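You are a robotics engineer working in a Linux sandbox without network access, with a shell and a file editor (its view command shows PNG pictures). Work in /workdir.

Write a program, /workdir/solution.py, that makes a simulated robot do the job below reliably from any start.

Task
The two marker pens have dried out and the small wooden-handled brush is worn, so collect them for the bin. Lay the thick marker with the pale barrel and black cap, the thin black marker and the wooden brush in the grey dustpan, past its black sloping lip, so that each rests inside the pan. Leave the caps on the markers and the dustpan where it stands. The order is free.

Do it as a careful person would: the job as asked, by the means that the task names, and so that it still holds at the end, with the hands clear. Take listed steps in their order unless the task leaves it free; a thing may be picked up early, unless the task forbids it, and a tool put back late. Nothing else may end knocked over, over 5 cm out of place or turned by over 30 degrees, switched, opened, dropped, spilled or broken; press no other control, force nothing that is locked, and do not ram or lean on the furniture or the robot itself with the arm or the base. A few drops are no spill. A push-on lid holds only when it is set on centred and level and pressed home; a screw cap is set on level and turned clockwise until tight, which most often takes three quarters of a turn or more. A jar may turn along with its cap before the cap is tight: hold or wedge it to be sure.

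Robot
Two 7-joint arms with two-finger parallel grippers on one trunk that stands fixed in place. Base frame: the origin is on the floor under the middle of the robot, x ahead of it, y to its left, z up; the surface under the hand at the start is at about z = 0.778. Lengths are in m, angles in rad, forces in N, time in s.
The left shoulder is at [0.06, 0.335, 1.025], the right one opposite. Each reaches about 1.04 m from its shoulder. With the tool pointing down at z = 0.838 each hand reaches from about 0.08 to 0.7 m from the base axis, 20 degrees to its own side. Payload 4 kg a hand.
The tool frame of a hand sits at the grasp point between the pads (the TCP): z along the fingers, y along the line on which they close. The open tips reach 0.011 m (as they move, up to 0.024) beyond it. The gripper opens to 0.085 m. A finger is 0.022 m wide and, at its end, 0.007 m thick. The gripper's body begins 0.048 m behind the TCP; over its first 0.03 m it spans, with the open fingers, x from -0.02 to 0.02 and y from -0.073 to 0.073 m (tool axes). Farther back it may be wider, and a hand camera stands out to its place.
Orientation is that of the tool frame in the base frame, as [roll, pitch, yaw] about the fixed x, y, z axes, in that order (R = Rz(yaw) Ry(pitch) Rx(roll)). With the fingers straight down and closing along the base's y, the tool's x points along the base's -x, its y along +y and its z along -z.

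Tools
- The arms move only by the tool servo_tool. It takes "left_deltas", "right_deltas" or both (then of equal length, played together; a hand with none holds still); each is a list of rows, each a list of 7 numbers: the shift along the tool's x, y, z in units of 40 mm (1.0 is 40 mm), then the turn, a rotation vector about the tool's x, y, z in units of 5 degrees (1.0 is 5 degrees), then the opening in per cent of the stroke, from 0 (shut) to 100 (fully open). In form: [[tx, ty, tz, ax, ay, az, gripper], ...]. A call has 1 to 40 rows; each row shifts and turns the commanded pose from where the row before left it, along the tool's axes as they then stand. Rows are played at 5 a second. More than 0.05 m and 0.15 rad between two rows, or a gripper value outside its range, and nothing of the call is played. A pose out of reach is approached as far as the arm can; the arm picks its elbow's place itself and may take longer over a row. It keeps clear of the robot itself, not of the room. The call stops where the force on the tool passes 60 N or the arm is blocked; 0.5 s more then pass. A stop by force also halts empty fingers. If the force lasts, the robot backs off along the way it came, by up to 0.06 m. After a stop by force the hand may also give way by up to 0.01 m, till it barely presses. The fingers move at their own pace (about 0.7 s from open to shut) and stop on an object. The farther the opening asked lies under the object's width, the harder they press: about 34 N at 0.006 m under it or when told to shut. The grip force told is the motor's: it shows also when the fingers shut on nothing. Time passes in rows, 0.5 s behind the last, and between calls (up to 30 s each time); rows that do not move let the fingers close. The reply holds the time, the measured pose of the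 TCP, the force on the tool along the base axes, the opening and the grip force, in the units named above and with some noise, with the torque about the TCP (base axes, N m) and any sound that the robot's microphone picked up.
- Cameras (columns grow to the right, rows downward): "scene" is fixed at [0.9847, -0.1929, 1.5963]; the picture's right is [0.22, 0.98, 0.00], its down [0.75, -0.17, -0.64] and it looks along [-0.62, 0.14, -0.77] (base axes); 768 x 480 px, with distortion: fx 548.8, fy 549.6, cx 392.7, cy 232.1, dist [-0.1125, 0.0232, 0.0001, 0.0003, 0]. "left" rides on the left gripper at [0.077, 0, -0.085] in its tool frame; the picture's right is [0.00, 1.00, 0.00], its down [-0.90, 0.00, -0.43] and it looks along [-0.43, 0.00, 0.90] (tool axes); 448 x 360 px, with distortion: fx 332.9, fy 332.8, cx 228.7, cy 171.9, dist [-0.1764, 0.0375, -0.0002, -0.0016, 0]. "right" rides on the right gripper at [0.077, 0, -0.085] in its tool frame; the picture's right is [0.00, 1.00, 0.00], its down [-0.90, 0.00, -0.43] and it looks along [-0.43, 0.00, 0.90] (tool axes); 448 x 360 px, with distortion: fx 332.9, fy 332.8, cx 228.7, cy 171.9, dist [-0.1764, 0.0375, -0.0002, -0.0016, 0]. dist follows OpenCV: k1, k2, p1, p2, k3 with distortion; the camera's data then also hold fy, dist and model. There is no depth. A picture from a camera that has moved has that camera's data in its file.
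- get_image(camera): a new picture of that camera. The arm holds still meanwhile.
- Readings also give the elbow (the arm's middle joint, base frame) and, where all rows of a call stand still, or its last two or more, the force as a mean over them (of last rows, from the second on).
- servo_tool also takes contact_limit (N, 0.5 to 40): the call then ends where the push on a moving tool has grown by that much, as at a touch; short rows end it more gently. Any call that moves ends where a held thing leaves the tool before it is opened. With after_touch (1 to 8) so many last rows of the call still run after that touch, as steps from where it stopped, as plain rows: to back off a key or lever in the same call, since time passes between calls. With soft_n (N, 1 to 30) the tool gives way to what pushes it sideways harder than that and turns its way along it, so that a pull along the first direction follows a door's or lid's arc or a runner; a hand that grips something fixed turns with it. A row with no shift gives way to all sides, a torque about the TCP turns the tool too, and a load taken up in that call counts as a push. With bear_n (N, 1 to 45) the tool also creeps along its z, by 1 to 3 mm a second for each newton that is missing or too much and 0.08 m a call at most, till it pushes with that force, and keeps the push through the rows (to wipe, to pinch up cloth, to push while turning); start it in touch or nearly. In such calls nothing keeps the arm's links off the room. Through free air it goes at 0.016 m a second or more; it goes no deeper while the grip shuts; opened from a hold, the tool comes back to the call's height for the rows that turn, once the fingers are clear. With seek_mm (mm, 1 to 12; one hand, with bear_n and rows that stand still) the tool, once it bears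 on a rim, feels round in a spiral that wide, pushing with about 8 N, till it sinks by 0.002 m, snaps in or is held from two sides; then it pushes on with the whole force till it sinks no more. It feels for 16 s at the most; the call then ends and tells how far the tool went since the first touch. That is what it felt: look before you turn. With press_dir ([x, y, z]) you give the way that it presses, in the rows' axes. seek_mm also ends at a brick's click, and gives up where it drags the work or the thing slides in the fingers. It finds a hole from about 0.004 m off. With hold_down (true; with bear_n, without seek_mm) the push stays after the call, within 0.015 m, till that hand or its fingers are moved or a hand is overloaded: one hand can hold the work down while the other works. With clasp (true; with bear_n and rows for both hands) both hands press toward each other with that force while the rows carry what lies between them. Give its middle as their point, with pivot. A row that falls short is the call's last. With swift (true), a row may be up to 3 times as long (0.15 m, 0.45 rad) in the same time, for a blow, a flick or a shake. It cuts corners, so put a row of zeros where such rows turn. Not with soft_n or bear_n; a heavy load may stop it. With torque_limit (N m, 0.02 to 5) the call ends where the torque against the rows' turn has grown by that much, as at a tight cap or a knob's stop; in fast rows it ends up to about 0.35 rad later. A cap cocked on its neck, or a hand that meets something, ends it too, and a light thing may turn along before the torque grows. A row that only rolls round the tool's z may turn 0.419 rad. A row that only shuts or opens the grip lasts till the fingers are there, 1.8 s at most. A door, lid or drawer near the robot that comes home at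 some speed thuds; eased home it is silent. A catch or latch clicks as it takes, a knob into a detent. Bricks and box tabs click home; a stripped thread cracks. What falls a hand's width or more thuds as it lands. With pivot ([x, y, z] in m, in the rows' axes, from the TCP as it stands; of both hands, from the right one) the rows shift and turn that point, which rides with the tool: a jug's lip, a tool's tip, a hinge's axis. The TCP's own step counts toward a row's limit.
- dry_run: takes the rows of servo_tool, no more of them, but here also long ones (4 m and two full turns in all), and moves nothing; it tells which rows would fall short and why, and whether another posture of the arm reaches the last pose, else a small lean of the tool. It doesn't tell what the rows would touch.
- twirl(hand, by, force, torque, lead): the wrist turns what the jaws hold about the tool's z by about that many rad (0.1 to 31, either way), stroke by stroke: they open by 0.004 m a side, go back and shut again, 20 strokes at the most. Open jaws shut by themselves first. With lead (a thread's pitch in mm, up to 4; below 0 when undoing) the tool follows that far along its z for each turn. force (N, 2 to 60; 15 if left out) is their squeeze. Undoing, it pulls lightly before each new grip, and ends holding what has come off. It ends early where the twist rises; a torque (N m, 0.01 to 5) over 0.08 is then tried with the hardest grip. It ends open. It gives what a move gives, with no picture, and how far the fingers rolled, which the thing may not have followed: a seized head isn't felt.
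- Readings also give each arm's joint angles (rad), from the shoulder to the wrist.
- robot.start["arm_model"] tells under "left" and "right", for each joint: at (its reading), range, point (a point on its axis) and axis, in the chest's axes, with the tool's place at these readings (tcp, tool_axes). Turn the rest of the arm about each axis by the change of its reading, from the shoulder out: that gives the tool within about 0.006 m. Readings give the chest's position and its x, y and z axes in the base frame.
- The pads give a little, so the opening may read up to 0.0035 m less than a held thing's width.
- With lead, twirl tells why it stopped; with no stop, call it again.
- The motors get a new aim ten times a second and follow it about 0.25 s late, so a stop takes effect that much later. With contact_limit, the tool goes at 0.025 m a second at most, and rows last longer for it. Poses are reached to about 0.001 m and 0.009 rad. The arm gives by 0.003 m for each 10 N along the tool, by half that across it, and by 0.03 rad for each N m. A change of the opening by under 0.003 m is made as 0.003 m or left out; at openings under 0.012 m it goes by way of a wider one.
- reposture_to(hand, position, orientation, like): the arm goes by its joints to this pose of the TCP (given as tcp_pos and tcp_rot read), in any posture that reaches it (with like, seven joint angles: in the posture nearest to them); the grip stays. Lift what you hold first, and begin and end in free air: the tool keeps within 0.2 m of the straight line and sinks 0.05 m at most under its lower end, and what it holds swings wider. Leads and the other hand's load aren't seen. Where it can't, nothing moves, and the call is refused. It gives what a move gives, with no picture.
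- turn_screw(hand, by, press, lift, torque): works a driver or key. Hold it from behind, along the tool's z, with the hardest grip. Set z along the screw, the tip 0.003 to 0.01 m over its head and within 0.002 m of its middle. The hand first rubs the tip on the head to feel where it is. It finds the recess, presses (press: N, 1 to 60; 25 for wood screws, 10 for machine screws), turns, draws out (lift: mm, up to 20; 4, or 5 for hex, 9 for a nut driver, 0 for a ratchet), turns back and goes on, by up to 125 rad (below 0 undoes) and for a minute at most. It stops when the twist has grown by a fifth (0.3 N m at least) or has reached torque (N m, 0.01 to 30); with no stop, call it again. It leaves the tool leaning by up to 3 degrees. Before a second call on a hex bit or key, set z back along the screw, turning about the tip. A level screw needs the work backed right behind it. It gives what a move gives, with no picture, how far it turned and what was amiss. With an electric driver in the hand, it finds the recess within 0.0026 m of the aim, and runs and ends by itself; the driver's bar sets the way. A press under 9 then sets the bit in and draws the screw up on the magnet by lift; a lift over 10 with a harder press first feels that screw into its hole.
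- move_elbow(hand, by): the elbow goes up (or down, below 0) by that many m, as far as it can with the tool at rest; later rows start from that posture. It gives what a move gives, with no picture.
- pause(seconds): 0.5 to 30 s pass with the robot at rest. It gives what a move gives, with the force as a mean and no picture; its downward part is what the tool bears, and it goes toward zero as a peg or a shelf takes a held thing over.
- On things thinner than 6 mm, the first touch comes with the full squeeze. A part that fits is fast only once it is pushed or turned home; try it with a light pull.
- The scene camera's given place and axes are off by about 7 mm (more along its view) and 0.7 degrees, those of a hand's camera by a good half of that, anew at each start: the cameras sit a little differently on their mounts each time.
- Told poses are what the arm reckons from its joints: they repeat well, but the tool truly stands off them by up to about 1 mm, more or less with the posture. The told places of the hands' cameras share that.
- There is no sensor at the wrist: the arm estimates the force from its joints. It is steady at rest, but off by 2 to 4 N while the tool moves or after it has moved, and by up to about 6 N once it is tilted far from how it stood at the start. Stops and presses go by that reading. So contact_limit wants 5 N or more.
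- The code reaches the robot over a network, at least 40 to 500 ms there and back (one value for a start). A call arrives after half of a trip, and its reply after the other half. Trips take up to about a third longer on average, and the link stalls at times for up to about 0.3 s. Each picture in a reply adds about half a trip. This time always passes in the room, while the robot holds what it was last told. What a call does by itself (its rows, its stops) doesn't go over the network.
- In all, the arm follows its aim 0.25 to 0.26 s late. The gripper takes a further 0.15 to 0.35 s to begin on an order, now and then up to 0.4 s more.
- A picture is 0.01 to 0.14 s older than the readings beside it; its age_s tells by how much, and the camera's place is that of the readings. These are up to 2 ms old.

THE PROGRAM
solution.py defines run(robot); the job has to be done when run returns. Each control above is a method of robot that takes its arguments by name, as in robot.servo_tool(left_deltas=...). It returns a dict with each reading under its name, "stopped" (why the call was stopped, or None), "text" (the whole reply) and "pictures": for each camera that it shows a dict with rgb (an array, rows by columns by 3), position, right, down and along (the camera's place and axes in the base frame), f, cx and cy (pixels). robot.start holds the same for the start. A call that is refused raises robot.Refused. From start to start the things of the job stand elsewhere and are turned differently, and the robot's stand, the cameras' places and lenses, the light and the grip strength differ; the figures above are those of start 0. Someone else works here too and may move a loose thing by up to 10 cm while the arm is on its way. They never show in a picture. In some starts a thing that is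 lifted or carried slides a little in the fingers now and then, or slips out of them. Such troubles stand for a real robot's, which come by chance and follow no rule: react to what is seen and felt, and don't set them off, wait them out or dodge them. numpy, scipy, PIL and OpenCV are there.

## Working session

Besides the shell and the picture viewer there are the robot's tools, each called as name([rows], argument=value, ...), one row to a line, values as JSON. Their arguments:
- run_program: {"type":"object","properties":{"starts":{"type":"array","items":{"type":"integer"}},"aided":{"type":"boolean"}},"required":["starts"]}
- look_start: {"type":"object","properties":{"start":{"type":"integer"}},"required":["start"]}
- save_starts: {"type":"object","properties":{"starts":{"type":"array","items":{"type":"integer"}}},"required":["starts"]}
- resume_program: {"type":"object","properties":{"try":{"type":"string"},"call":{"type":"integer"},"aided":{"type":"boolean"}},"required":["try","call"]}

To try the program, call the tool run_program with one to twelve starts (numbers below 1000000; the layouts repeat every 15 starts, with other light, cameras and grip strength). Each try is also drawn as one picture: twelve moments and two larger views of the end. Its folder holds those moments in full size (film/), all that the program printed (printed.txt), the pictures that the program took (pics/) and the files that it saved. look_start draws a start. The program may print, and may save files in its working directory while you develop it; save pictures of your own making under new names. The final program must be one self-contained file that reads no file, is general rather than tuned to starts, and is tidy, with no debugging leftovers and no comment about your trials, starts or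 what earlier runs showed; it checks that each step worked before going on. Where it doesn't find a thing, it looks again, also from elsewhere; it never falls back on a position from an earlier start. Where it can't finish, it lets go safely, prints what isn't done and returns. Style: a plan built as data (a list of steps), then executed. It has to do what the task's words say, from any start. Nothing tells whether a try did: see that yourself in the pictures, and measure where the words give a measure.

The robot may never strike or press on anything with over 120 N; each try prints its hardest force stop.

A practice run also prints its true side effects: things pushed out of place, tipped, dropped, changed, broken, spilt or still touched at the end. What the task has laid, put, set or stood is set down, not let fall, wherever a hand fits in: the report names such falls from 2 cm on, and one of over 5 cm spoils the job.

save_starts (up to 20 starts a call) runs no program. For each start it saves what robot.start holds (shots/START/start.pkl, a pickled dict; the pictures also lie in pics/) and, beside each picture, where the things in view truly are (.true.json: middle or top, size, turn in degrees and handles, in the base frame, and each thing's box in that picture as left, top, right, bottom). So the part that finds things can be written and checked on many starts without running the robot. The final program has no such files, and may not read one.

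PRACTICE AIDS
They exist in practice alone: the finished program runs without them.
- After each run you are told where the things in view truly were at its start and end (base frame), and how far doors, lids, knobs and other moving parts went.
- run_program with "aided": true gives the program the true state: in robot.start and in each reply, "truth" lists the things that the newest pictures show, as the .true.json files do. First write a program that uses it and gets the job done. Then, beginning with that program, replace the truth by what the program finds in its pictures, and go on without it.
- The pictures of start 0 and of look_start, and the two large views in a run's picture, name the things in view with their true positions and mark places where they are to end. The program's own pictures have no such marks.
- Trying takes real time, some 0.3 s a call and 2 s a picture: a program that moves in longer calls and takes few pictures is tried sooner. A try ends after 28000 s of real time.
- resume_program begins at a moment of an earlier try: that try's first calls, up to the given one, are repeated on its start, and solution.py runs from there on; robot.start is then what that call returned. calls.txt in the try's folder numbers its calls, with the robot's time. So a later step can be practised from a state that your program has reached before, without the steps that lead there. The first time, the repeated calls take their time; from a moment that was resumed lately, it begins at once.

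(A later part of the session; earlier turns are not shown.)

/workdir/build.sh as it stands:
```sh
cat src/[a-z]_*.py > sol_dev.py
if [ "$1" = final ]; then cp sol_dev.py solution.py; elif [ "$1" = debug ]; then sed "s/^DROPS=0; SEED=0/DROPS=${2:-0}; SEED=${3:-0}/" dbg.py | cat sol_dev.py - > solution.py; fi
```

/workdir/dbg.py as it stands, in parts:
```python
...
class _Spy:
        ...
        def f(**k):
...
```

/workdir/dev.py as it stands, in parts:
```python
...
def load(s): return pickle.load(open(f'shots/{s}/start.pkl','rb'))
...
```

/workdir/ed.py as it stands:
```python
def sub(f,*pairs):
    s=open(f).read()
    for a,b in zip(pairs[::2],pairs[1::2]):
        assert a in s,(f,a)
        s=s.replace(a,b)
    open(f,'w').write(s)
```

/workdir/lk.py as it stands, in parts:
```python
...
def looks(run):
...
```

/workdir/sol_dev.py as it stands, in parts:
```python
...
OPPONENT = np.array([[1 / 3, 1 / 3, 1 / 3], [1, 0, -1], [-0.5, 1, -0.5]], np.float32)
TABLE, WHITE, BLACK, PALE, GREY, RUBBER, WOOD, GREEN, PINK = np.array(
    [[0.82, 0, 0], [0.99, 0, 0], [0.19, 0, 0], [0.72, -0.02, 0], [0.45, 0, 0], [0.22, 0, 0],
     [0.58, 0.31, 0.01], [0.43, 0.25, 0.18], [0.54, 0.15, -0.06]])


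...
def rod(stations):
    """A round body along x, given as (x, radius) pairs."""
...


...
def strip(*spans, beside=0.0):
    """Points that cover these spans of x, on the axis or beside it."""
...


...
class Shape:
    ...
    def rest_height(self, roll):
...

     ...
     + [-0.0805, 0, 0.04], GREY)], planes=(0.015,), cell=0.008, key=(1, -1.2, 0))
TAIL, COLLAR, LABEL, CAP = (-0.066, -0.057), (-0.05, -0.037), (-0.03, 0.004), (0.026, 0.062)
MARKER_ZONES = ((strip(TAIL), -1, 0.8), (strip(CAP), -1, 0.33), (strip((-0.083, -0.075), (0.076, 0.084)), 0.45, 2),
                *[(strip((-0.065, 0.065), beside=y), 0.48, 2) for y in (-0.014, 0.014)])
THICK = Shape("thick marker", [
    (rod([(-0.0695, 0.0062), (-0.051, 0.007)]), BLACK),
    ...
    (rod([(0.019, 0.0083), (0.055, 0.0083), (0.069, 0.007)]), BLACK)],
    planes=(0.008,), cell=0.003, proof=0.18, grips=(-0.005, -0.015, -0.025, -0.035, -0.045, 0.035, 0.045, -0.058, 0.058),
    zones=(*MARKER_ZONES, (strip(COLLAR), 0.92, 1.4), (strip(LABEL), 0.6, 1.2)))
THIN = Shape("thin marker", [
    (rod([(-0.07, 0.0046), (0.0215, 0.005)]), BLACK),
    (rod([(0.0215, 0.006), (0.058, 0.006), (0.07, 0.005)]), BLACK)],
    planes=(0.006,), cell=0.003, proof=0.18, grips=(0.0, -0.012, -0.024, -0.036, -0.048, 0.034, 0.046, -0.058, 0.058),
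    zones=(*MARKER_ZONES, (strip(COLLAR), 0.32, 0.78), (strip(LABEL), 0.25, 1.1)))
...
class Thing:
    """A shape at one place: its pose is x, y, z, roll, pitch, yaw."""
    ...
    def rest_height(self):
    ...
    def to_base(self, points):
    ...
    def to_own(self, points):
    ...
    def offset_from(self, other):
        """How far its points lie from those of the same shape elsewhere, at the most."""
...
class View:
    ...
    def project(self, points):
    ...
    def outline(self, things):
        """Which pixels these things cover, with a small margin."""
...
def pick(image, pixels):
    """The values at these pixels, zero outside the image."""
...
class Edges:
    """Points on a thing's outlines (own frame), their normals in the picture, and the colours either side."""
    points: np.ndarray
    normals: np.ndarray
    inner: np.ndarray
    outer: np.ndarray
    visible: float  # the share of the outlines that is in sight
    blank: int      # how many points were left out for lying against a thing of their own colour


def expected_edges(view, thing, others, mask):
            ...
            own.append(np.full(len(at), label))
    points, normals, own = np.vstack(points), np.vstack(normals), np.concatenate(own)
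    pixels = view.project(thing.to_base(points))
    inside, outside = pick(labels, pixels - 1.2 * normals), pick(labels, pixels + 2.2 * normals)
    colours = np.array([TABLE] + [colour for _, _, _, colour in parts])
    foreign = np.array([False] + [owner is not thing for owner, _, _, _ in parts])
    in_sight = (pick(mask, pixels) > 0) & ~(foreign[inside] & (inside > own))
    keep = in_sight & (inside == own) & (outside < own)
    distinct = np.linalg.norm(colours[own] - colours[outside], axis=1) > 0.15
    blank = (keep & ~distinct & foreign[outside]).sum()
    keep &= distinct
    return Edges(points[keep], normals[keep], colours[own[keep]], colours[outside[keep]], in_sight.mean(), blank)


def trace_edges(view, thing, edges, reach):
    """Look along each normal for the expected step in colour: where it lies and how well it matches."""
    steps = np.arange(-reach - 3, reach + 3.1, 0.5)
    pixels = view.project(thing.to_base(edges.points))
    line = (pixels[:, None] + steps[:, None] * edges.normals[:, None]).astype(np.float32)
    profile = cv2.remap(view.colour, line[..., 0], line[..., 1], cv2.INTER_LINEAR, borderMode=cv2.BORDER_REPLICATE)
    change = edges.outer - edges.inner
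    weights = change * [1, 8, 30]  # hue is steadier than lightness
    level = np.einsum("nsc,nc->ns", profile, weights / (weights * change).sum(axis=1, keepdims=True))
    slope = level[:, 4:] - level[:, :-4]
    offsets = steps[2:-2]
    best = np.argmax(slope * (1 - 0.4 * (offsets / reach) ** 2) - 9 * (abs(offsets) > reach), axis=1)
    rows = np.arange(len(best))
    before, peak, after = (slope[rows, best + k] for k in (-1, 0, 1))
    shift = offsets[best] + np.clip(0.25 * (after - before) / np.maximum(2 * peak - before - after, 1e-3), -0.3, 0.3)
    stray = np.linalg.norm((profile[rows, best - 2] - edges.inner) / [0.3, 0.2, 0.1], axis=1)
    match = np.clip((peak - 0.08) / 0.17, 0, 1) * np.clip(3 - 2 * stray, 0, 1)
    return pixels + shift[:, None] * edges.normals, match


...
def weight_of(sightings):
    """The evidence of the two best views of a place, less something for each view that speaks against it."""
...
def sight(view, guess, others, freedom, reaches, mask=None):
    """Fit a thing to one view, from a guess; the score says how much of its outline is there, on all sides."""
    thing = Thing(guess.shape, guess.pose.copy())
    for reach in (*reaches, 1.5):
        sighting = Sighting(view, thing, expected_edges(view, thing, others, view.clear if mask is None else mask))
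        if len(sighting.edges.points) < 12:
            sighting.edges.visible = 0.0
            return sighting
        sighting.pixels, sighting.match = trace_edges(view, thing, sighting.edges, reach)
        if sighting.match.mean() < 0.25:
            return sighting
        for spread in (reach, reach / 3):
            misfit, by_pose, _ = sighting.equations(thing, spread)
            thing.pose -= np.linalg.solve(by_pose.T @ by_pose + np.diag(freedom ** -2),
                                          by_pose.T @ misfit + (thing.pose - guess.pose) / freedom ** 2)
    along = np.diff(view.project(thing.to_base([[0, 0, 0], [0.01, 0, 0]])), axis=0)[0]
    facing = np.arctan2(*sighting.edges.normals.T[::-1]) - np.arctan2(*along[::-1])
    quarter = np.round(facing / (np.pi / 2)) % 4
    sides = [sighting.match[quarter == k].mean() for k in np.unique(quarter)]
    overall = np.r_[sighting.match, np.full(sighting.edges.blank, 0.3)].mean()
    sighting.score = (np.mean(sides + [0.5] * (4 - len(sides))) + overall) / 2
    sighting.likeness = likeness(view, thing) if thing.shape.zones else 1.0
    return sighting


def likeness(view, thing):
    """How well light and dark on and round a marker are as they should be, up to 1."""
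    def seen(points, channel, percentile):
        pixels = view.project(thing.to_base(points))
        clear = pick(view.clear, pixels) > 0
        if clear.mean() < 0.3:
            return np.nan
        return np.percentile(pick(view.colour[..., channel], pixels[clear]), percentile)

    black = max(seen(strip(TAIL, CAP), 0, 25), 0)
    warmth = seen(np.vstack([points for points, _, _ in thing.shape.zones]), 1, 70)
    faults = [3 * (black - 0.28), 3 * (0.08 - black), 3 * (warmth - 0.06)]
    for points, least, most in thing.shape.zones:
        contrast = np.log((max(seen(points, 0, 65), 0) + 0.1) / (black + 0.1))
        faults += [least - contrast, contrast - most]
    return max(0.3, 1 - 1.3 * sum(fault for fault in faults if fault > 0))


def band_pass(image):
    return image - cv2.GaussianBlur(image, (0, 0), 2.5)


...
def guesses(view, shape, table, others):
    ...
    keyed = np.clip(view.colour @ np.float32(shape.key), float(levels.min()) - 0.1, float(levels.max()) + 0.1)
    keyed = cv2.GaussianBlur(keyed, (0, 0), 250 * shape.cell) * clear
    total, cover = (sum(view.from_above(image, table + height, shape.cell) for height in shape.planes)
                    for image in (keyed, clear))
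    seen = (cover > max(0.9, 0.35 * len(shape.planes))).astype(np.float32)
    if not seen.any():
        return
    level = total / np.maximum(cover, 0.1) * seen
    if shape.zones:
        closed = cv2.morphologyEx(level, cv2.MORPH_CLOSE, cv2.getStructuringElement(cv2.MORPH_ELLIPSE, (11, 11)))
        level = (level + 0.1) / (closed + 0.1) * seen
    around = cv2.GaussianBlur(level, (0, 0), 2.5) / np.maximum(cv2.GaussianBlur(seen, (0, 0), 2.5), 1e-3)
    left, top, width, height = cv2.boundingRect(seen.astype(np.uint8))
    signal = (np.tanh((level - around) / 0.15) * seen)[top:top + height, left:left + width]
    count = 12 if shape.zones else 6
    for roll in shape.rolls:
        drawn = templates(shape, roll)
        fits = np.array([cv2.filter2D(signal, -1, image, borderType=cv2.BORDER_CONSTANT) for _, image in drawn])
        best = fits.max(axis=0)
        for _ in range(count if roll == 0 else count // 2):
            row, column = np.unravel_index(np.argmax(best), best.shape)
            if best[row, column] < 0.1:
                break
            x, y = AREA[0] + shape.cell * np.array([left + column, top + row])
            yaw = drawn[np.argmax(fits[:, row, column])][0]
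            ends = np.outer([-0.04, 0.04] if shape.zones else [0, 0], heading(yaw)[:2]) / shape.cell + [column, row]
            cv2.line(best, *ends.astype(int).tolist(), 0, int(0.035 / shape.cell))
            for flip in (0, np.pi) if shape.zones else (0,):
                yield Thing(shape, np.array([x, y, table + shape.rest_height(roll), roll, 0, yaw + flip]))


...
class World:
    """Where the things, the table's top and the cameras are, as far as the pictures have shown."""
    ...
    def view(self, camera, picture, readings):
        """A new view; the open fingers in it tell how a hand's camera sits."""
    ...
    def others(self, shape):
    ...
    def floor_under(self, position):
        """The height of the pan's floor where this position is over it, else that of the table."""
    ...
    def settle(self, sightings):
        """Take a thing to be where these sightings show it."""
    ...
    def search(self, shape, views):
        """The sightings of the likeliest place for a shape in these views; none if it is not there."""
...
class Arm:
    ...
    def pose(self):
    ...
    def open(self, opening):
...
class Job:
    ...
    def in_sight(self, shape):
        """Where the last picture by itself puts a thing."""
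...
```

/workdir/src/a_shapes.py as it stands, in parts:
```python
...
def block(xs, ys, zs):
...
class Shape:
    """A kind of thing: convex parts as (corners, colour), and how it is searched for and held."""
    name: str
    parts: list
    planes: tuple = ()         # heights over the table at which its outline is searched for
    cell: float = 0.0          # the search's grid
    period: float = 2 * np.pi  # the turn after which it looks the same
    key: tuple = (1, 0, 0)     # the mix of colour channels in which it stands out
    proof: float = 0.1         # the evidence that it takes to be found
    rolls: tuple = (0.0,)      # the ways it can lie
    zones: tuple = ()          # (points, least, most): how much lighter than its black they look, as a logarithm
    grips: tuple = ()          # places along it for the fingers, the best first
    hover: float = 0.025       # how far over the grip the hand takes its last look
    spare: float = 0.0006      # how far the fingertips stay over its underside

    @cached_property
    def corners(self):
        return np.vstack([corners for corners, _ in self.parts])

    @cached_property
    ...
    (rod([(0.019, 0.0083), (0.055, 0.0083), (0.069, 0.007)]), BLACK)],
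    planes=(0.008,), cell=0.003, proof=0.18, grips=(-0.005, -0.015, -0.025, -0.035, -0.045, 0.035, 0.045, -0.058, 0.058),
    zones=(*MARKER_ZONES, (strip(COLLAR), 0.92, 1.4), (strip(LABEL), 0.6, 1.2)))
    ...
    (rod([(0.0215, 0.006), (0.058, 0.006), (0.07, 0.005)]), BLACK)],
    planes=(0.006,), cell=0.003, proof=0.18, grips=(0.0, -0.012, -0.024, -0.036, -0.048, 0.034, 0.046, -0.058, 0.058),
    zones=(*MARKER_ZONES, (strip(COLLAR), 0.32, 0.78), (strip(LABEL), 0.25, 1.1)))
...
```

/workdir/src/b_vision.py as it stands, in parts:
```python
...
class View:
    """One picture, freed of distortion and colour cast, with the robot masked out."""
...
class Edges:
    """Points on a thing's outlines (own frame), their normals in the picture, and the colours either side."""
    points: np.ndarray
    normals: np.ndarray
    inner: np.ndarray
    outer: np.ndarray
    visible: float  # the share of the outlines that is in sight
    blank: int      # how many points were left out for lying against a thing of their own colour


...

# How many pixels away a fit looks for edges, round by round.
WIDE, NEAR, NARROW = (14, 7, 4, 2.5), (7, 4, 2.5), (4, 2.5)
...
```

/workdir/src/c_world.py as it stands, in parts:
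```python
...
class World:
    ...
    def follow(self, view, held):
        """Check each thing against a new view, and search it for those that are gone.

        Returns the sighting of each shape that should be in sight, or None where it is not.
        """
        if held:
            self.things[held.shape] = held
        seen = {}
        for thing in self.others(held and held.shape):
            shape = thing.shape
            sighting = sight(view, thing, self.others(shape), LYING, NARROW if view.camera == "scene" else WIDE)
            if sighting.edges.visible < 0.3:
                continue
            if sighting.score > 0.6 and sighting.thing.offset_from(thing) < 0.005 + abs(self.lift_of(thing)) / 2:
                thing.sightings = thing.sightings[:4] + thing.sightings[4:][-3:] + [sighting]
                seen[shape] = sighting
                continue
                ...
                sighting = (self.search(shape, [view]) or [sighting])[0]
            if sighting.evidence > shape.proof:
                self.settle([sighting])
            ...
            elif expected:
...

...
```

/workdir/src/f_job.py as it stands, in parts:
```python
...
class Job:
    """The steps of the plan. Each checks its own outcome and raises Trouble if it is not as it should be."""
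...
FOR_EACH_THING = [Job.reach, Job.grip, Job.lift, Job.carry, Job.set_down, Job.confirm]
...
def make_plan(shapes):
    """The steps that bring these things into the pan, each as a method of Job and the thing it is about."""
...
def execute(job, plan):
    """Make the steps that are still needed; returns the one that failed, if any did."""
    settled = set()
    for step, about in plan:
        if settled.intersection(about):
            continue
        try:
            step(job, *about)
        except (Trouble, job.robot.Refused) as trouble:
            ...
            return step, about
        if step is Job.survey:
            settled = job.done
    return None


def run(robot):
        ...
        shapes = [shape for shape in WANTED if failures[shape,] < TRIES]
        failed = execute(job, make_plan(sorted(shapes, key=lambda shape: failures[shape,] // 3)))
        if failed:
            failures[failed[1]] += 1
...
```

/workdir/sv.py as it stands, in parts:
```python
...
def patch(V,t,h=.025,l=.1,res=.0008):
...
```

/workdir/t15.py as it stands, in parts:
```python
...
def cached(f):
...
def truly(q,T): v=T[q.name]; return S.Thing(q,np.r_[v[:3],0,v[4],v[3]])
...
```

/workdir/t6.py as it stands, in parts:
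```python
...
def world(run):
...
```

```bash
cd /workdir && df -h . | tail -1; cat > t16.py <<'E'
from t15 import *
def one(f):
    cv2.setNumThreads(1); W,V,T=cached(f); o=[]
    for q in (S.THICK,S.THIN):
        t=truly(q,T); oth=[x for x in W.others(q) if x.shape not in S.WANTED]
        for v in V:
            s=S.sight(v,t,oth,S.LYING,S.NARROW)
            if s.edges.visible<.9: continue
            u=s.thing if s.thing.offset_from(t)<.006 else t
            def at(p,pc): return [np.percentile(S.pick(v.colour[...,c],v.project(u.to_base(p))),pc) for c in range(3)]
            o.append((f[4:-4],q.name,v.camera,W.floor_under(t.position)>W.table,[at(S.strip((-.05,.008)),pc) for pc in (25,50)],at(S.strip(S.CAP),50),at(np.vstack([S.strip((-.05,.008),beside=y) for y in (-.014,.014)]),50)))
    return o
R=sum(Pool(2).map(one,sorted(glob.glob('v/c_*'))),[])
np.set_printoptions(precision=3,suppress=True,linewidth=200)
for n in ('thin marker','thick marker'):
  for sc in (0,1):
    r=[x for x in R if x[1]==n and (x[2]=='scene')==sc]; B=np.array([x[4] for x in r]); C=np.array([x[5] for x in r]); D=np.array([x[6] for x in r]); pc=lambda a:np.percentile(a,[0,3,10,50,90,97,100])
    print(n,'scene' if sc else 'hand',len(r))
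    for name,a in (('L',B[:,1,0]),('warm50',B[:,1,1]),('green50',B[:,1,2]),('warm50-cap',B[:,1,1]-C[:,1]),('green50-cap',B[:,1,2]-C[:,2]),('mix-cap',(B[:,1]-C)@[0,1,1.5]),('mix-side',(B[:,1]-D)@[0,1,1.5]),('capmix',C@[0,1,1.5])): print('  ',name,pc(a))
E
python t16.py 2>&1 | tail -40
```

```text
/dev/vda        252G  4.7G   77G   6% /
thin marker hand 144
   L [0.279 0.298 0.328 0.389 0.461 0.482 0.589]
   warm50 [-0.113 -0.105 -0.09  -0.054 -0.04  -0.028  0.355]
   green50 [-0.049 -0.047 -0.041 -0.017 -0.012 -0.01   0.02 ]
   warm50-cap [-0.098 -0.093 -0.084 -0.046 -0.037 -0.034  0.352]
   green50-cap [-0.048 -0.043 -0.04  -0.016 -0.011 -0.01   0.021]
   mix-cap [-0.168 -0.158 -0.144 -0.069 -0.056 -0.05   0.38 ]
   mix-side [-0.169 -0.158 -0.143 -0.069 -0.054 -0.051  0.359]
   capmix [-0.045 -0.033 -0.017 -0.006  0.002  0.007  0.025]
thin marker scene 58
   L [0.245 0.287 0.314 0.378 0.45  0.504 0.52 ]
   warm50 [-0.113 -0.111 -0.095 -0.06  -0.032 -0.003  0.31 ]
   green50 [-0.048 -0.047 -0.042 -0.025 -0.015 -0.01   0.02 ]
   warm50-cap [-0.099 -0.094 -0.079 -0.054 -0.033  0.005  0.321]
   green50-cap [-0.045 -0.043 -0.04  -0.021 -0.012 -0.007  0.021]
   mix-cap [-0.163 -0.161 -0.139 -0.082 -0.051 -0.006  0.352]
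   mix-side [-0.175 -0.162 -0.143 -0.088 -0.052 -0.025  0.295]
   capmix [-0.042 -0.041 -0.029 -0.008  0.     0.006  0.008]
thick marker hand 118
   L [0.559 0.585 0.624 0.781 0.867 0.914 0.928]
   warm50 [-0.111 -0.096 -0.079 -0.057 -0.043 -0.037  0.007]
   green50 [-0.032 -0.029 -0.02  -0.014 -0.011 -0.01  -0.008]
   warm50-cap [-0.091 -0.08  -0.069 -0.055 -0.044 -0.033 -0.013]
   green50-cap [-0.026 -0.021 -0.017 -0.013 -0.009 -0.008 -0.003]
   mix-cap [-0.115 -0.104 -0.094 -0.074 -0.061 -0.051 -0.017]
   mix-side [-0.103 -0.092 -0.087 -0.077 -0.061 -0.048 -0.028]
   capmix [-0.05  -0.04  -0.02  -0.005  0.005  0.012  0.024]
thick marker scene 69
   L [0.361 0.525 0.547 0.69  0.858 0.885 0.903]
   warm50 [-0.097 -0.094 -0.076 -0.064 -0.045 -0.032  0.029]
   green50 [-0.025 -0.021 -0.02  -0.014 -0.011 -0.009 -0.005]
   warm50-cap [-0.074 -0.072 -0.067 -0.056 -0.041 -0.039  0.034]
   green50-cap [-0.019 -0.018 -0.017 -0.013 -0.009 -0.008 -0.002]
   mix-cap [-0.095 -0.094 -0.089 -0.076 -0.06  -0.055  0.031]
   mix-side [-0.105 -0.102 -0.093 -0.075 -0.06  -0.052  0.024]
   capmix [-0.061 -0.035 -0.021 -0.007  0.002  0.006  0.009]
```

```bash
cd /workdir && rm -rf src_bak2; cp -r src src_bak2; cp sol_dev.py sol_old.py; python - <<'E'
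from ed import sub
sub('src/a_shapes.py',
'''TABLE, WHITE, BLACK, PALE, GREY, RUBBER, WOOD, GREEN, PINK = np.array(
    [[0.82, 0, 0], [0.99, 0, 0], [0.19, 0, 0], [0.72, -0.02, 0], [0.45, 0, 0], [0.22, 0, 0],
     [0.58, 0.31, 0.01], [0.43, 0.25, 0.18], [0.54, 0.15, -0.06]])
''','''TABLE, WHITE, BLACK, GREY, RUBBER, PALE, NAVY, WOOD, GREEN, PINK = np.array(
    [[0.82, 0, 0], [0.99, 0, 0], [0.19, 0, 0], [0.45, 0, 0], [0.22, 0, 0], [0.72, -0.05, -0.013],
     [0.25, -0.05, -0.018], [0.58, 0.31, 0.01], [0.43, 0.25, 0.18], [0.54, 0.15, -0.06]])
STEADINESS = np.array([1, 8, 30])  # shade and glare change hue less than lightness
BLUENESS = (0, -6, -9)  # both markers' barrels are bluish, whatever they lie on
''',
'''TAIL, COLLAR, LABEL, CAP = (-0.066, -0.057), (-0.05, -0.037), (-0.03, 0.004), (0.026, 0.062)
MARKER_ZONES = ((strip(TAIL), -1, 0.8), (strip(CAP), -1, 0.33), (strip((-0.083, -0.075), (0.076, 0.084)), 0.45, 2),
                *[(strip((-0.065, 0.065), beside=y), 0.48, 2) for y in (-0.014, 0.014)])
''','''TAIL, COLLAR, LABEL, CAP = (-0.066, -0.057), (-0.05, -0.037), (-0.03, 0.004), (0.026, 0.062)
MARKER_ZONES = ((TAIL, -1, 0.8), (CAP, -1, 0.33))
''',
'''    planes=(0.008,), cell=0.003, proof=0.18,''','''    planes=(0.01,), cell=0.003, key=BLUENESS, proof=0.18,''',
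'''    planes=(0.006,), cell=0.003, proof=0.18,''','''    planes=(0.008,), cell=0.003, key=BLUENESS, proof=0.18,''',
'(strip(COLLAR),','(COLLAR,','(strip(LABEL),','(LABEL,',
'''    (rod([(-0.07, 0.0046), (0.0215, 0.005)]), BLACK),
''','''    (rod([(-0.07, 0.0046), (-0.054, 0.0047)]), BLACK),
    (rod([(-0.054, 0.0047), (0.0215, 0.005)]), NAVY),
''')
sub('src/b_vision.py',
'''    distinct = np.linalg.norm(colours[own] - colours[outside], axis=1) > 0.15
    blank = (keep & ~distinct & foreign[outside]).sum()
    keep &= distinct
    return Edges(points[keep], normals[keep], colours[own[keep]], colours[outside[keep]], in_sight.mean(), blank)
''','''    keep &= (colours[own] - colours[outside]) ** 2 @ STEADINESS > 0.15 ** 2
    return Edges(points[keep], normals[keep], colours[own[keep]], colours[outside[keep]], in_sight.mean())
''',
'''    blank: int      # how many points were left out for lying against a thing of their own colour
''','',
'''change * [1, 8, 30]  # hue is steadier than lightness''','change * STEADINESS',
'''    overall = np.r_[sighting.match, np.full(sighting.edges.blank, 0.3)].mean()
    sighting.score = (np.mean(sides + [0.5] * (4 - len(sides))) + overall) / 2
''','''    sighting.score = (np.mean(sides + [0.5] * (4 - len(sides))) + sighting.match.mean()) / 2
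''',
'''    if shape.zones:
        closed = cv2.morphologyEx(level, cv2.MORPH_CLOSE, cv2.getStructuringElement(cv2.MORPH_ELLIPSE, (11, 11)))
        level = (level + 0.1) / (closed + 0.1) * seen
''','',
'''    count = 12 if shape.zones else 6
''','''    count = 6
''',
'''            for flip in (0, np.pi) if shape.zones else (0,):
                yield Thing(shape, np.array([x, y, table + shape.rest_height(roll), roll, 0, yaw + flip]))
''','''            guess = Thing(shape, np.array([x, y, table + shape.rest_height(roll), roll, 0, yaw]))
            yield guess
            if shape.zones:  # the barrel does not tell on which end the cap is
                yield Thing(shape, np.r_[guess.to_base([-0.032, 0, 0]), 0, 0, yaw + np.pi])
''')
s=open('src/b_vision.py').read(); a=s.index('def likeness'); b=s.index('def band_pass')
s=s[:a]+'''def likeness(view, thing):
    """How well a marker's ends are black and its barrel is as light and as blue as it should be, up to 1."""
    def seen(points, key=(1, 0, 0), percentile=50):
        pixels = view.project(thing.to_base(points))
        columns, rows = np.round(pixels[pick(view.clear, pixels) > 0]).astype(int).T
        return np.percentile(view.colour[rows, columns] @ key, percentile) if len(rows) > 0.3 * len(points) else np.nan

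    black, blue = max(seen(strip(TAIL, CAP), percentile=25), 0), seen(strip(COLLAR, LABEL), BLUENESS)
    faults = [3 * (black - 0.28), 3 * (0.08 - black), 0.15 - blue]
    for points in (strip(TAIL, CAP), *(strip(COLLAR, LABEL, beside=y) for y in (-0.014, 0.014))):
        faults.append(min(0.25, 0.25 - blue + seen(points, BLUENESS, 35)))
    for span, least, most in thing.shape.zones:
        contrast = np.log((max(seen(strip(span), percentile=65), 0) + 0.1) / (black + 0.1))
        faults += [least - contrast, contrast - most]
    return max(0.3, 1 - 1.3 * sum(fault for fault in faults if fault > 0))


'''+s[b:]
open('src/b_vision.py','w').write(s)
E
cat > t17.py <<'E'
from t15 import *
def one(f):
    cv2.setNumThreads(1); W,V,T=cached(f); o=f[4:-4].replace('start',''); t0=time.process_time(); bad=False; st=[]
    for q in (S.THICK,S.THIN): W.things.pop(q,None)
    shapes=[S.THICK,S.THIN]; got={}
    while shapes:
        ss=max((W.search(q,V) for q in shapes),key=S.weight_of)
        if not ss: break
        q=ss[0].thing.shape; shapes.remove(q); W.settle(ss); got[q]=ss
    dt=time.process_time()-t0
    for q in (S.THICK,S.THIN):
        t=truly(q,T); e=1000*W.things[q].offset_from(t) if q in got else -1; w=S.weight_of(got.get(q,[]))
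        at=[S.sight(v,t,W.others(q),S.UNSURE,S.NARROW) for v in V]
        # strongest false place
        W2=S.World(); W2.table=W.table; W2.things={k:x for k,x in W.things.items() if k not in(S.THICK,S.THIN)}; V2=[]
        import copy
        for v in V: u=copy.copy(v); u.clear=v.clear&~v.outline([truly(x,T) for x in(S.THICK,S.THIN)]); V2.append(u)
        p=q.proof; q.proof=0; fs=W2.search(q,V2); q.proof=p; fw=S.weight_of(fs)
        st.append((e,w,fw))
        if e<0 or e>9 or w<.5 or fw>.1:
            bad=True; o+=' | %s e%.0f w%.2f '%(q.name[:5],e,w)+' '.join('%s%.2f*%.2f'%(s.view.camera[0],s.score,s.likeness) for s in at if s.edges.visible>.5)+(' false %.2f %s'%(fw,fs[0].thing.pose[:2].round(2)) if fw>.1 else '')
    return o if bad else '',st,dt
R=Pool(2).map(one,sorted(sum((glob.glob('v/c_*'+a+'*') for a in sys.argv[1:] or ['']),[])),1)
for r in R:
    if r[0]: print(r[0])
A=np.array([r[1] for r in R]); np.set_printoptions(precision=2,suppress=True); print(np.percentile(A,[0,10,50,90,100],axis=0).reshape(5,-1).T,np.mean([r[2] for r in R]))
E
sh build.sh; time python t17.py 2>&1 | tail -40 | cut -c1-200
```

```text
011_108_1 | thick e248 w0.66 r0.91*0.72 s0.90*0.99 l0.99*0.74
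011_109_1 | thin  e4 w0.35 r1.00*0.92 s0.93*0.91
011_109_2 | thin  e6 w0.39 r1.00*1.00 s0.94*0.89
016_120_3 | thick e6 w0.47 r0.90*0.99 s1.00*0.77
016_120_4 | thick e6 w0.46 r0.88*0.95 s1.00*0.81
016_120_5 | thick e6 w0.49 r0.89*0.98 s1.00*0.78
016_121_1 | thick e249 w0.73 r0.93*0.79 s0.93*1.00 l1.00*0.77
016_121_2 | thick e247 w0.91 r0.88*1.00 s0.99*0.75 l0.98*0.33
016_121_3 | thin  e16 w0.50 r0.97*1.00 s0.98*1.00 l0.96*1.00
016_121_4 | thick e246 w0.87 r0.99*1.00 s1.00*0.76 l0.90*0.33
016_121_5 | thick e247 w0.90 r0.93*1.00 s1.00*0.86 l0.86*0.59
016_121_6 | thick e248 w0.85 r0.92*1.00 s1.00*0.58 l0.90*0.51
016_121_7 | thick e244 w0.80 r0.99*1.00 s1.00*0.61 l0.91*0.31
016_125_1 | thick e2 w0.49 r0.97*0.88 s0.99*0.75 l0.87*1.00
016_125_2 | thick e2 w0.31 r0.90*0.96 s1.00*0.43
016_125_5 | thick e2 w0.47 r1.00*1.00 s1.00*0.51
016_125_6 | thick e2 w0.46 r1.00*1.00 s1.00*0.47
016_126_1 | thick e4 w0.36 r0.99*0.72 s0.80*0.90 l0.96*0.65
016_127_5 | thin  e-1 w0.00 r1.00*0.30 s0.99*0.30
016_127_7 | thin  e-1 w0.00 r0.97*0.30 s0.91*0.30
[[  1.08   1.51   2.78  30.85 248.71]
 [  0.31   0.49   0.76   0.91   0.97]
 [  0.     0.     0.     0.     0.  ]
 [ -1.     1.65   3.36   5.45  15.56]
 [  0.     0.68   0.9    1.     1.  ]
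 [  0.     0.     0.     0.     0.  ]] 2.8768663487000006
real	2m48.535s
user	5m32.640s
sys	0m0.756s
```

```bash
cd /workdir && cat > t18.py <<'E'
from t15 import *
def feats(view,thing):
    def seen(points, key=(1, 0, 0), percentile=50):
        pixels = view.project(thing.to_base(points)); columns, rows = np.round(pixels[S.pick(view.clear, pixels) > 0]).astype(int).T
        return np.percentile(view.colour[rows, columns] @ key, percentile) if len(rows) > 0.3 * len(points) else np.nan
    st=S.strip; black=max(seen(st(S.TAIL,S.CAP),percentile=25),0); blue=seen(st(S.COLLAR,S.LABEL),S.BLUENESS)
    c=lambda p,pc=65:np.log((max(seen(p,percentile=pc),0)+.1)/(black+.1))
    return [black,blue]+[blue-seen(p,S.BLUENESS,35) for p in (st(S.TAIL,S.CAP),*(st(S.COLLAR,S.LABEL,beside=y) for y in(-.014,.014)))]+[c(st(z)) for z in(S.TAIL,S.CAP,S.COLLAR,S.LABEL)]+[c(st(S.COLLAR,S.LABEL),80),seen(st(S.COLLAR,S.LABEL),percentile=80)]
def one(f):
    cv2.setNumThreads(1); W,V,T=cached(f); o=[]
    for q in (S.THICK,S.THIN):
        t=truly(q,T); oth=[x for x in W.others(q) if x.shape not in S.WANTED]
        if '127_5' in f.replace('start','') or '127_7' in f.replace('start',''): continue
        for v in V:
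            s=S.sight(v,t,oth,S.UNSURE,S.NARROW)
            if s.edges.visible>.9 and s.score>.7: o.append((q.name,v.camera,feats(v,s.thing),patch(v,s.thing,h=.02,l=.085,res=.001)))
    return o
R=sum(Pool(2).map(one,sorted(glob.glob('v/c_*'))),[])
np.set_printoptions(precision=2,suppress=True,linewidth=200)
N='black blue b-ends b-s1 b-s2 tail cap collar label barrel80 abs80'.split()
F={n:np.array([x[2] for x in R if x[0]==n]) for n in ('thick marker','thin marker')}
for k,n in enumerate(N): print('%-9s'%n,*[np.nanpercentile(F[m][:,k],[0,3,10,50,90,97,100]) for m in F])
P=[x[3] for x in R if x[0]=='thick marker']; A=F['thick marker']
cv2.imwrite('v/a.png',np.vstack([np.hstack([P[i] for i in np.argsort(sg*A[:,k])[:16:2]]) for k,sg in((7,1),(8,1),(9,1),(10,1),(6,-1),(2,1))]))
E
python t18.py 2>&1 | tail -12
```

```text
black     [0.11 0.15 0.16 0.19 0.23 0.24 0.26] [0.1  0.14 0.15 0.18 0.2  0.21 0.24]
blue      [0.11 0.33 0.37 0.49 0.64 0.75 0.93] [0.12 0.34 0.36 0.48 0.95 1.04 1.11]
b-ends    [0.15 0.33 0.37 0.46 0.56 0.63 0.71] [0.28 0.31 0.34 0.44 0.89 0.97 1.03]
b-s1      [0.15 0.31 0.35 0.47 0.56 0.6  0.66] [0.31 0.33 0.36 0.48 0.89 1.   2.46]
b-s2      [0.18 0.34 0.37 0.47 0.56 0.63 0.7 ] [0.28 0.31 0.32 0.43 0.89 0.98 1.38]
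tail      [-0.33 -0.24 -0.11  0.09  0.29  0.41  0.69] [-0.17 -0.09 -0.01  0.11  0.34  0.43  0.57]
cap       [0.03 0.06 0.13 0.3  0.5  0.6  0.65] [0.03 0.06 0.08 0.18 0.37 0.47 0.55]
collar    [0.97 1.   1.07 1.19 1.3  1.35 1.4 ] [0.29 0.35 0.4  0.49 0.67 0.75 0.83]
label     [0.71 0.79 0.9  1.12 1.3  1.36 1.43] [0.37 0.41 0.5  0.72 0.85 0.89 1.05]
barrel80  [0.81 1.   1.05 1.19 1.31 1.38 1.44] [0.38 0.44 0.52 0.75 0.9  0.93 1.07]
abs80     [0.56 0.72 0.77 0.85 0.95 0.96 1.03] [0.28 0.34 0.37 0.5  0.59 0.61 0.66]
```

View /workdir/v/a.png

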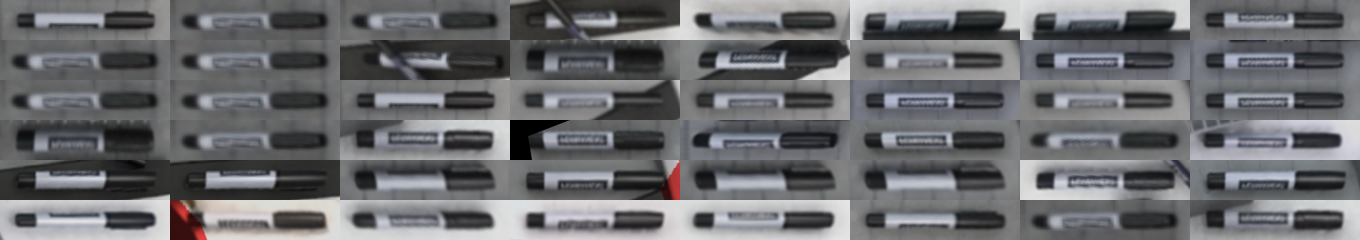

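```bash
cd /workdir && python - <<'E'
from ed import sub
import re
s=open('src/b_vision.py').read(); a=s.index('def likeness'); b=s.index('def band_pass')
s=s[:a]+'''def likeness(view, thing):
    """How well a marker's ends are black and its barrel is as light and as blue as it should be, up to 1."""
    def seen(points, key=(1, 0, 0), percentile=50):
        pixels = view.project(thing.to_base(points))
        columns, rows = np.round(pixels[pick(view.clear, pixels) > 0]).astype(int).T
        return np.percentile(view.colour[rows, columns] @ key, percentile) if len(rows) > 0.3 * len(points) else np.nan

    def dip(span):
        """How much darker it is there than on either side."""
        levels = np.array([seen(block(np.linspace(*span, 9), [y], [0])) for y in np.linspace(-0.014, 0.014, 15)])
        return levels[[0, -1]].min() - levels.min()

    black, blue = max(seen(strip(TAIL, CAP), percentile=25), 0), seen(strip(BARREL), BLUENESS)
    faults = [3 * (black - 0.28), 0.15 - blue, min(3 * (dip((-0.096, -0.077)) - dip((0.045, 0.064))), 0.15)]
    for points in (strip(TAIL, CAP), strip(BARREL, beside=-0.014), strip(BARREL, beside=0.014)):
        faults.append(min(0.25 - blue + seen(points, BLUENESS, 35), 0.25))
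    for span, (least, most) in ((TAIL, (-1, 0.7)), (CAP, (-1, 0.6)), (COLLAR, thing.shape.barrel)):
        contrast = np.log((max(seen(strip(span), percentile=65), 0) + 0.1) / (black + 0.1))
        faults += [least - contrast, contrast - most]
    return max(0.3, 1 - 1.3 * sum(fault for fault in faults if fault > 0))


'''+s[b:]
open('src/b_vision.py','w').write(s.replace('shape.zones','shape.barrel'))
sub('src/c_world.py','shape.zones','shape.barrel')
sub('src/a_shapes.py','''    zones: tuple = ()          # (points, least, most): how much lighter than its black they look, as a logarithm
''','''    barrel: tuple = ()         # by how much a marker's barrel is lighter than its ends: least and most, as logarithms
''','''TAIL, COLLAR, LABEL, CAP = (-0.066, -0.057), (-0.05, -0.037), (-0.03, 0.004), (0.026, 0.062)
MARKER_ZONES = ((TAIL, -1, 0.8), (CAP, -1, 0.33))
''','''TAIL, BARREL, COLLAR, CAP = (-0.066, -0.057), (-0.05, 0.008), (-0.05, -0.037), (0.026, 0.062)  # along a marker
''','''zones=(*MARKER_ZONES, (COLLAR, 0.92, 1.4), (LABEL, 0.6, 1.2)))''','''grips=(-0.005, -0.015, -0.025, -0.035, -0.045, 0.035, 0.045, -0.058, 0.058))''',
'''zones=(*MARKER_ZONES, (COLLAR, 0.32, 0.78), (LABEL, 0.25, 1.1)))''','''grips=(0.0, -0.012, -0.024, -0.036, -0.048, 0.034, 0.046, -0.058, 0.058))''',
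'''proof=0.18, grips=(-0.005, -0.015, -0.025, -0.035, -0.045, 0.035, 0.045, -0.058, 0.058),''','barrel=(0.95, 1.6),',
'''proof=0.18, grips=(0.0, -0.012, -0.024, -0.036, -0.048, 0.034, 0.046, -0.058, 0.058),''','barrel=(0.2, 0.8),',
'''    proof: float = 0.1         # the evidence that it takes to be found
''','')
sub('src/c_world.py','shape.proof','PROOF')
sub('src/b_vision.py','''# How many pixels away''','''PROOF = 0.1  # the evidence that it takes for a thing to be found
# How many pixels away''')
sub('t17.py','p=q.proof; q.proof=0; fs=W2.search(q,V2); q.proof=p','p=S.PROOF; S.PROOF=0; fs=W2.search(q,V2); S.PROOF=p')
E
sh build.sh; time python t17.py 2>&1 | tail -40 | cut -c1-200
```

```text
011_107_0 | thin  e2 w0.95 l0.99*1.00 s0.99*1.00 l1.00*1.00 l0.99*1.00 false 0.11 [ 0.52 -0.5 ]
011_107_1 | thin  e3 w0.99 l1.00*1.00 s0.99*1.00 l1.00*1.00 l0.99*1.00 false 0.15 [ 0.5 -0.5]
011_107_2 | thin  e3 w0.85 r1.00*1.00 s1.00*1.00 l0.92*1.00 false 0.14 [ 0.5 -0.5]
011_109_1 | thin  e4 w0.41 r1.00*1.00 s0.93*1.00
011_109_2 | thin  e6 w0.41 r1.00*1.00 s0.94*1.00
016_121_3 | thin  e15 w0.75 r0.97*0.98 s0.98*1.00 l0.98*1.00
016_124_0 | thin  e2 w0.96 l1.00*1.00 s0.96*1.00 l0.98*1.00 l1.00*1.00 false 0.12 [ 0.73 -0.47]
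016_124_1 | thin  e2 w0.99 l1.00*1.00 s0.94*1.00 l1.00*1.00 l1.00*1.00 false 0.14 [ 0.68 -0.48]
016_124_3 | thin  e2 w0.99 r0.99*1.00 s0.99*1.00 l0.99*1.00 false 0.13 [ 0.73 -0.47]
016_127_5 | thin  e-1 w0.00 r1.00*0.30 s0.99*0.30
016_127_7 | thin  e-1 w0.00 r0.97*0.30 s0.91*0.30
[[ 0.76  1.46  2.4   4.79  7.13]
 [ 0.67  0.74  0.84  0.96  0.98]
 [ 0.    0.    0.    0.    0.  ]
 [-1.    1.65  3.14  4.89 14.96]
 [ 0.    0.82  0.95  1.    1.  ]
 [ 0.    0.    0.    0.03  0.15]] 3.0962685888142856
real	2m59.849s
user	5m55.152s
sys	0m0.760s
```

```bash
cd /workdir && python - <<'E'
from ed import sub
sub('src/b_vision.py',
'''    visible: float  # the share of the outlines that is in sight
''','''    visible: float     # the share of the outlines that is in sight
    clear: np.ndarray  # the pixels that nothing higher covers
''',
'''    return Edges(points[keep], normals[keep], colours[own[keep]], colours[outside[keep]], in_sight.mean())
''','''    return Edges(points[keep], normals[keep], colours[own[keep]], colours[outside[keep]], in_sight.mean(),
                 mask & (labels <= own.max()))
''',
'''likeness(view, thing) if thing.shape.barrel''','''likeness(view, thing, sighting.edges.clear) if thing.shape.barrel''',
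'def likeness(view, thing):','def likeness(view, thing, clear):',
'''pixels[pick(view.clear, pixels) > 0]).astype(int).T
        return np.percentile''','''pixels[pick(clear, pixels) > 0]).astype(int).T
        return np.percentile''',
'''    for points in (strip(TAIL, CAP), strip(BARREL, beside=-0.014), strip(BARREL, beside=0.014)):
        faults.append(min(0.25 - blue + seen(points, BLUENESS, 35), 0.25))
''','''    for points, weight in ((strip(TAIL, CAP), 2.5), (strip(BARREL, beside=-0.014), 1), (strip(BARREL, beside=0.014), 1)):
        faults.append(weight * min(0.25 - blue + seen(points, BLUENESS, 35), 0.25))
''')
sub('src/f_job.py','''    for step, about in plan:
        if settled.intersection(about):
''','''    for step, about in plan:
        if step is FOR_EACH_THING[0]:
            settled = job.done
        if settled.intersection(about):
''','''        if step is Job.survey:
            settled = job.done
''','',
'''        failed = execute(job, make_plan(sorted(shapes, key=lambda shape: failures[shape,] // 3)))
''','''        shapes.sort(key=lambda shape: failures[shape,] // 3 + (shape not in job.world.things))
        failed = execute(job, make_plan(shapes))
''')
E
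sh build.sh
cat > t19.py <<'E'
# close-up accuracy, old against new
from dev import *; import sol_dev, sol_old, glob, sys
from multiprocessing import Pool
def one(run):
    cv2.setNumThreads(1); L=pickle.load(open(f'{run}/log.pkl','rb')); out=[]
    for i,cam,rd,table,mounts,poses,held,T in pickle.load(open(f'{run}/looks.pkl','rb')):
        if cam=='scene' or held: continue
        for n in('thick marker','thin marker'):
            tcp=np.array(rd[cam+'_tcp_pos'])
            if n not in poses or np.linalg.norm(poses[n][:2]-T[n][:2])>.02: continue
            o=[]
            for S in(sol_old,sol_dev):
                BY={q.name:q for q in sum(S.LOOKALIKES,())}; th={k:S.Thing(BY[k],p.copy()) for k,p in poses.items()}; t=th[n]; tt=S.Thing(BY[n],np.r_[T[n][:3],0,T[n][4],T[n][3]]); x=tt.to_own(tcp)
                if abs(x[1])>.008 or abs(x[0])>.08 or x[2]>.1: break
                V=S.View(cam,L[i][2]['pictures'][cam],rd,mounts[cam],table,th['dustpan']); s=S.sight(V,t,[u for u in th.values() if u is not t],S.LYING,S.WIDE)
                d=s.thing.to_own(tt.to_base([x[0],0,0]))
                o.append((s.score,s.likeness,s.edges.visible,1000*abs(d[1]),1000*abs(tt.to_own(s.thing.position)[0])))
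            else: out.append((run,i,n,x[2]<.05,o))
    return out
R=sum(Pool(2).map(one,sorted(glob.glob('runs/01[126]*')),1),[]); np.set_printoptions(precision=2,suppress=True,linewidth=200)
for n in('thick marker','thin marker'):
    for near in(1,0):
        A=np.array([r[4] for r in R if r[2]==n and r[3]==near]); print(n,near,len(A))
        for k in(0,1): print('  ',*[np.percentile(A[:,k,c],[0,10,50] if c<3 else [50,90,100]) for c in range(5)])
for r in R:
    if r[4][1][0]*r[4][1][1]<.72 or r[4][1][3]>1.5: print(r[:4],np.array(r[4]).ravel())
E
python t19.py 2>&1 | tail -40 | cut -c1-200; python t17.py 127_5 127_7 107_1 124_1 | cut -c1-200
```

```text
thick marker 1 36
   [0.78 0.8  0.84] [0.3  0.86 1.  ] [0.67 0.96 1.  ] [0.27 0.81 1.03] [1.91 2.86 5.67]
   [0.62 0.78 0.85] [0.36 0.82 1.  ] [0.67 0.96 1.  ] [0.29 0.76 1.26] [1.74 2.62 5.71]
thick marker 0 55
   [0.78 0.81 0.87] [0.9  0.99 1.  ] [0.66 0.89 1.  ] [0.3  0.91 2.04] [1.43 3.13 4.21]
   [0.65 0.82 0.88] [0.95 1.   1.  ] [0.66 0.89 1.  ] [0.32 0.93 2.12] [1.38 2.82 4.24]
thin marker 1 40
   [0.63 0.79 0.93] [0.3  0.71 1.  ] [0.75 0.85 1.  ] [0.83 1.41 2.13] [0.55 1.64 3.61]
   [0.75 0.86 0.92] [0.3 1.  1. ] [0.78 0.83 1.  ] [0.85 1.43 2.21] [1.38 5.38 6.33]
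thin marker 0 63
   [0.66 0.81 0.97] [0.3  0.68 1.  ] [0.62 0.73 1.  ] [0.79 1.55 4.59] [0.81 1.91 3.39]
   [0.8  0.87 0.93] [0.3 1.  1. ] [0.67 0.75 1.  ] [0.79 1.41 2.14] [1.03 2.67 5.4 ]
('runs/011_start102', 46, 'thin marker', np.False_) [1.   0.95 0.83 1.54 1.79 0.88 1.   0.86 1.56 1.91]
('runs/011_start102', 48, 'thin marker', np.True_) [0.97 0.82 1.   1.7  1.62 0.92 0.97 1.   1.71 1.49]
('runs/011_start105', 19, 'thick marker', np.True_) [0.87 0.64 1.   0.45 1.2  0.83 0.75 1.   0.62 1.19]
('runs/012_start105', 19, 'thick marker', np.True_) [0.86 0.59 1.   0.14 0.51 0.82 0.66 1.   0.26 0.42]
('runs/012_start109', 65, 'thin marker', np.False_) [0.78 0.61 0.9  1.38 1.94 0.88 0.78 0.91 1.37 0.61]
('runs/012_start110', 38, 'thin marker', np.False_) [0.95 1.   1.   2.11 0.13 0.9  1.   1.   2.14 0.16]
('runs/012_start110', 40, 'thin marker', np.True_) [0.91 1.   1.   2.13 0.49 0.9  1.   1.   2.21 0.42]
('runs/016_start120', 17, 'thick marker', np.False_) [0.94 1.   1.   2.04 1.64 0.89 1.   0.98 2.12 1.65]
('runs/016_start120', 101, 'thin marker', np.False_) [0.98 1.   0.97 1.96 0.44 0.99 1.   0.98 1.96 0.61]
('runs/016_start120', 103, 'thin marker', np.True_) [0.92 1.   0.9  2.07 0.91 0.94 1.   0.91 2.07 1.49]
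('runs/016_start123', 17, 'thick marker', np.True_) [0.79 1.   1.   0.17 2.34 0.78 0.91 1.   0.06 2.12]
('runs/016_start124', 69, 'thick marker', np.False_) [0.85 0.92 0.71 0.7  4.21 0.65 0.95 0.71 0.53 4.24]
('runs/016_start124', 71, 'thick marker', np.True_) [0.79 0.98 0.67 0.73 5.67 0.62 0.98 0.67 0.63 5.71]
('runs/016_start126', 114, 'thin marker', np.False_) [0.89 0.3  1.   0.23 0.64 0.8  0.3  1.   0.25 0.68]
('runs/016_start126', 116, 'thin marker', np.True_) [0.89 0.3  1.   0.39 0.38 0.75 0.3  1.   0.45 0.39]
('runs/016_start127', 69, 'thick marker', np.True_) [0.95 0.3  0.96 0.59 0.15 0.95 0.36 0.96 0.59 0.22]
('runs/016_start127', 121, 'thin marker', np.False_) [1.   0.88 1.   1.7  0.62 1.   1.   1.   1.65 1.19]
011_107_1 | thin  e3 w0.99 l1.00*1.00 s0.99*1.00 l1.00*1.00 l0.99*1.00 false 0.15 [ 0.5 -0.5]
016_124_1 | thin  e2 w0.99 l1.00*1.00 s0.94*1.00 l1.00*1.00 l1.00*1.00 false 0.14 [ 0.68 -0.48]
016_127_5 | thin  e-1 w0.00 r1.00*1.00 s0.99*1.00
016_127_7 | thin  e-1 w0.00 r0.97*1.00 s0.91*1.00
[[ 1.5   1.6   2.86  4.15  4.27]
 [ 0.73  0.75  0.82  0.85  0.86]
 [ 0.    0.    0.    0.    0.  ]
 [-1.   -1.    0.55  2.78  3.08]
 [ 0.    0.    0.49  0.99  0.99]
 [ 0.    0.    0.07  0.14  0.15]] 3.1018608935
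```

```bash
cd /workdir && cat > t20.py <<'E'
from t15 import *
import copy
rows=[]
for f in('v/c_011_start107_1.pkl','v/c_016_start124_1.pkl'):
    W,V,T=cached(f); W.things.pop(S.THIN); V2=[]
    for v in V: u=copy.copy(v); u.clear=v.clear&~v.outline([truly(x,T) for x in(S.THICK,S.THIN)]); V2.append(u)
    fs=W.search(S.THIN,V2); print([(s.view.camera,'%.2f %.2f %.2f'%(s.score,s.likeness,s.edges.visible)) for s in fs])
    rows.append(np.hstack([patch(s.view,s.thing) for s in fs]))
cv2.imwrite('v/a.png',np.vstack(rows))
np.set_printoptions(precision=2,suppress=True,linewidth=250)
for q in(S.THIN,S.THICK):
  P=[]; xs=np.r_[np.arange(-.062,-.043,.002),np.arange(.004,.028,.002)]
  for f in sorted(glob.glob('v/c_*_0.pkl')):
    W,V,T=cached(f); t=truly(q,T)
    for v in V[3:]: P.append([S.pick(v.colour@S.BLUENESS,v.project(t.to_base(S.block([x],np.linspace(-.003,.003,5),[.002])))).mean() for x in xs])
  print(xs*100); print(np.mean(P,0))
E
python t20.py 2>&1 | tail | cut -c1-250
```

```text
[('left', '0.00 0.00 0.00'), ('right', '0.75 0.93 0.63'), ('scene', '0.78 0.90 0.69'), ('left', '0.00 0.00 0.00'), ('left', '0.00 0.00 0.00')]
[('left', '0.00 0.00 0.00'), ('right', '0.74 1.00 0.75'), ('scene', '0.00 0.00 0.00'), ('left', '0.00 0.00 0.00'), ('left', '0.00 0.00 0.00')]
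[-6.2 -6.  -5.8 -5.6 -5.4 -5.2 -5.  -4.8 -4.6 -4.4  0.4  0.6  0.8  1.   1.2  1.4  1.6  1.8  2.   2.2  2.4  2.6]
[0.09 0.08 0.09 0.14 0.27 0.5  0.71 0.79 0.81 0.8  0.32 0.31 0.31 0.34 0.42 0.55 0.61 0.48 0.23 0.08 0.03 0.03]
[-6.2 -6.  -5.8 -5.6 -5.4 -5.2 -5.  -4.8 -4.6 -4.4  0.4  0.6  0.8  1.   1.2  1.4  1.6  1.8  2.   2.2  2.4  2.6]
[0.07 0.08 0.08 0.1  0.14 0.27 0.42 0.5  0.53 0.54 0.43 0.42 0.42 0.43 0.46 0.46 0.41 0.26 0.13 0.06 0.04 0.04]
```

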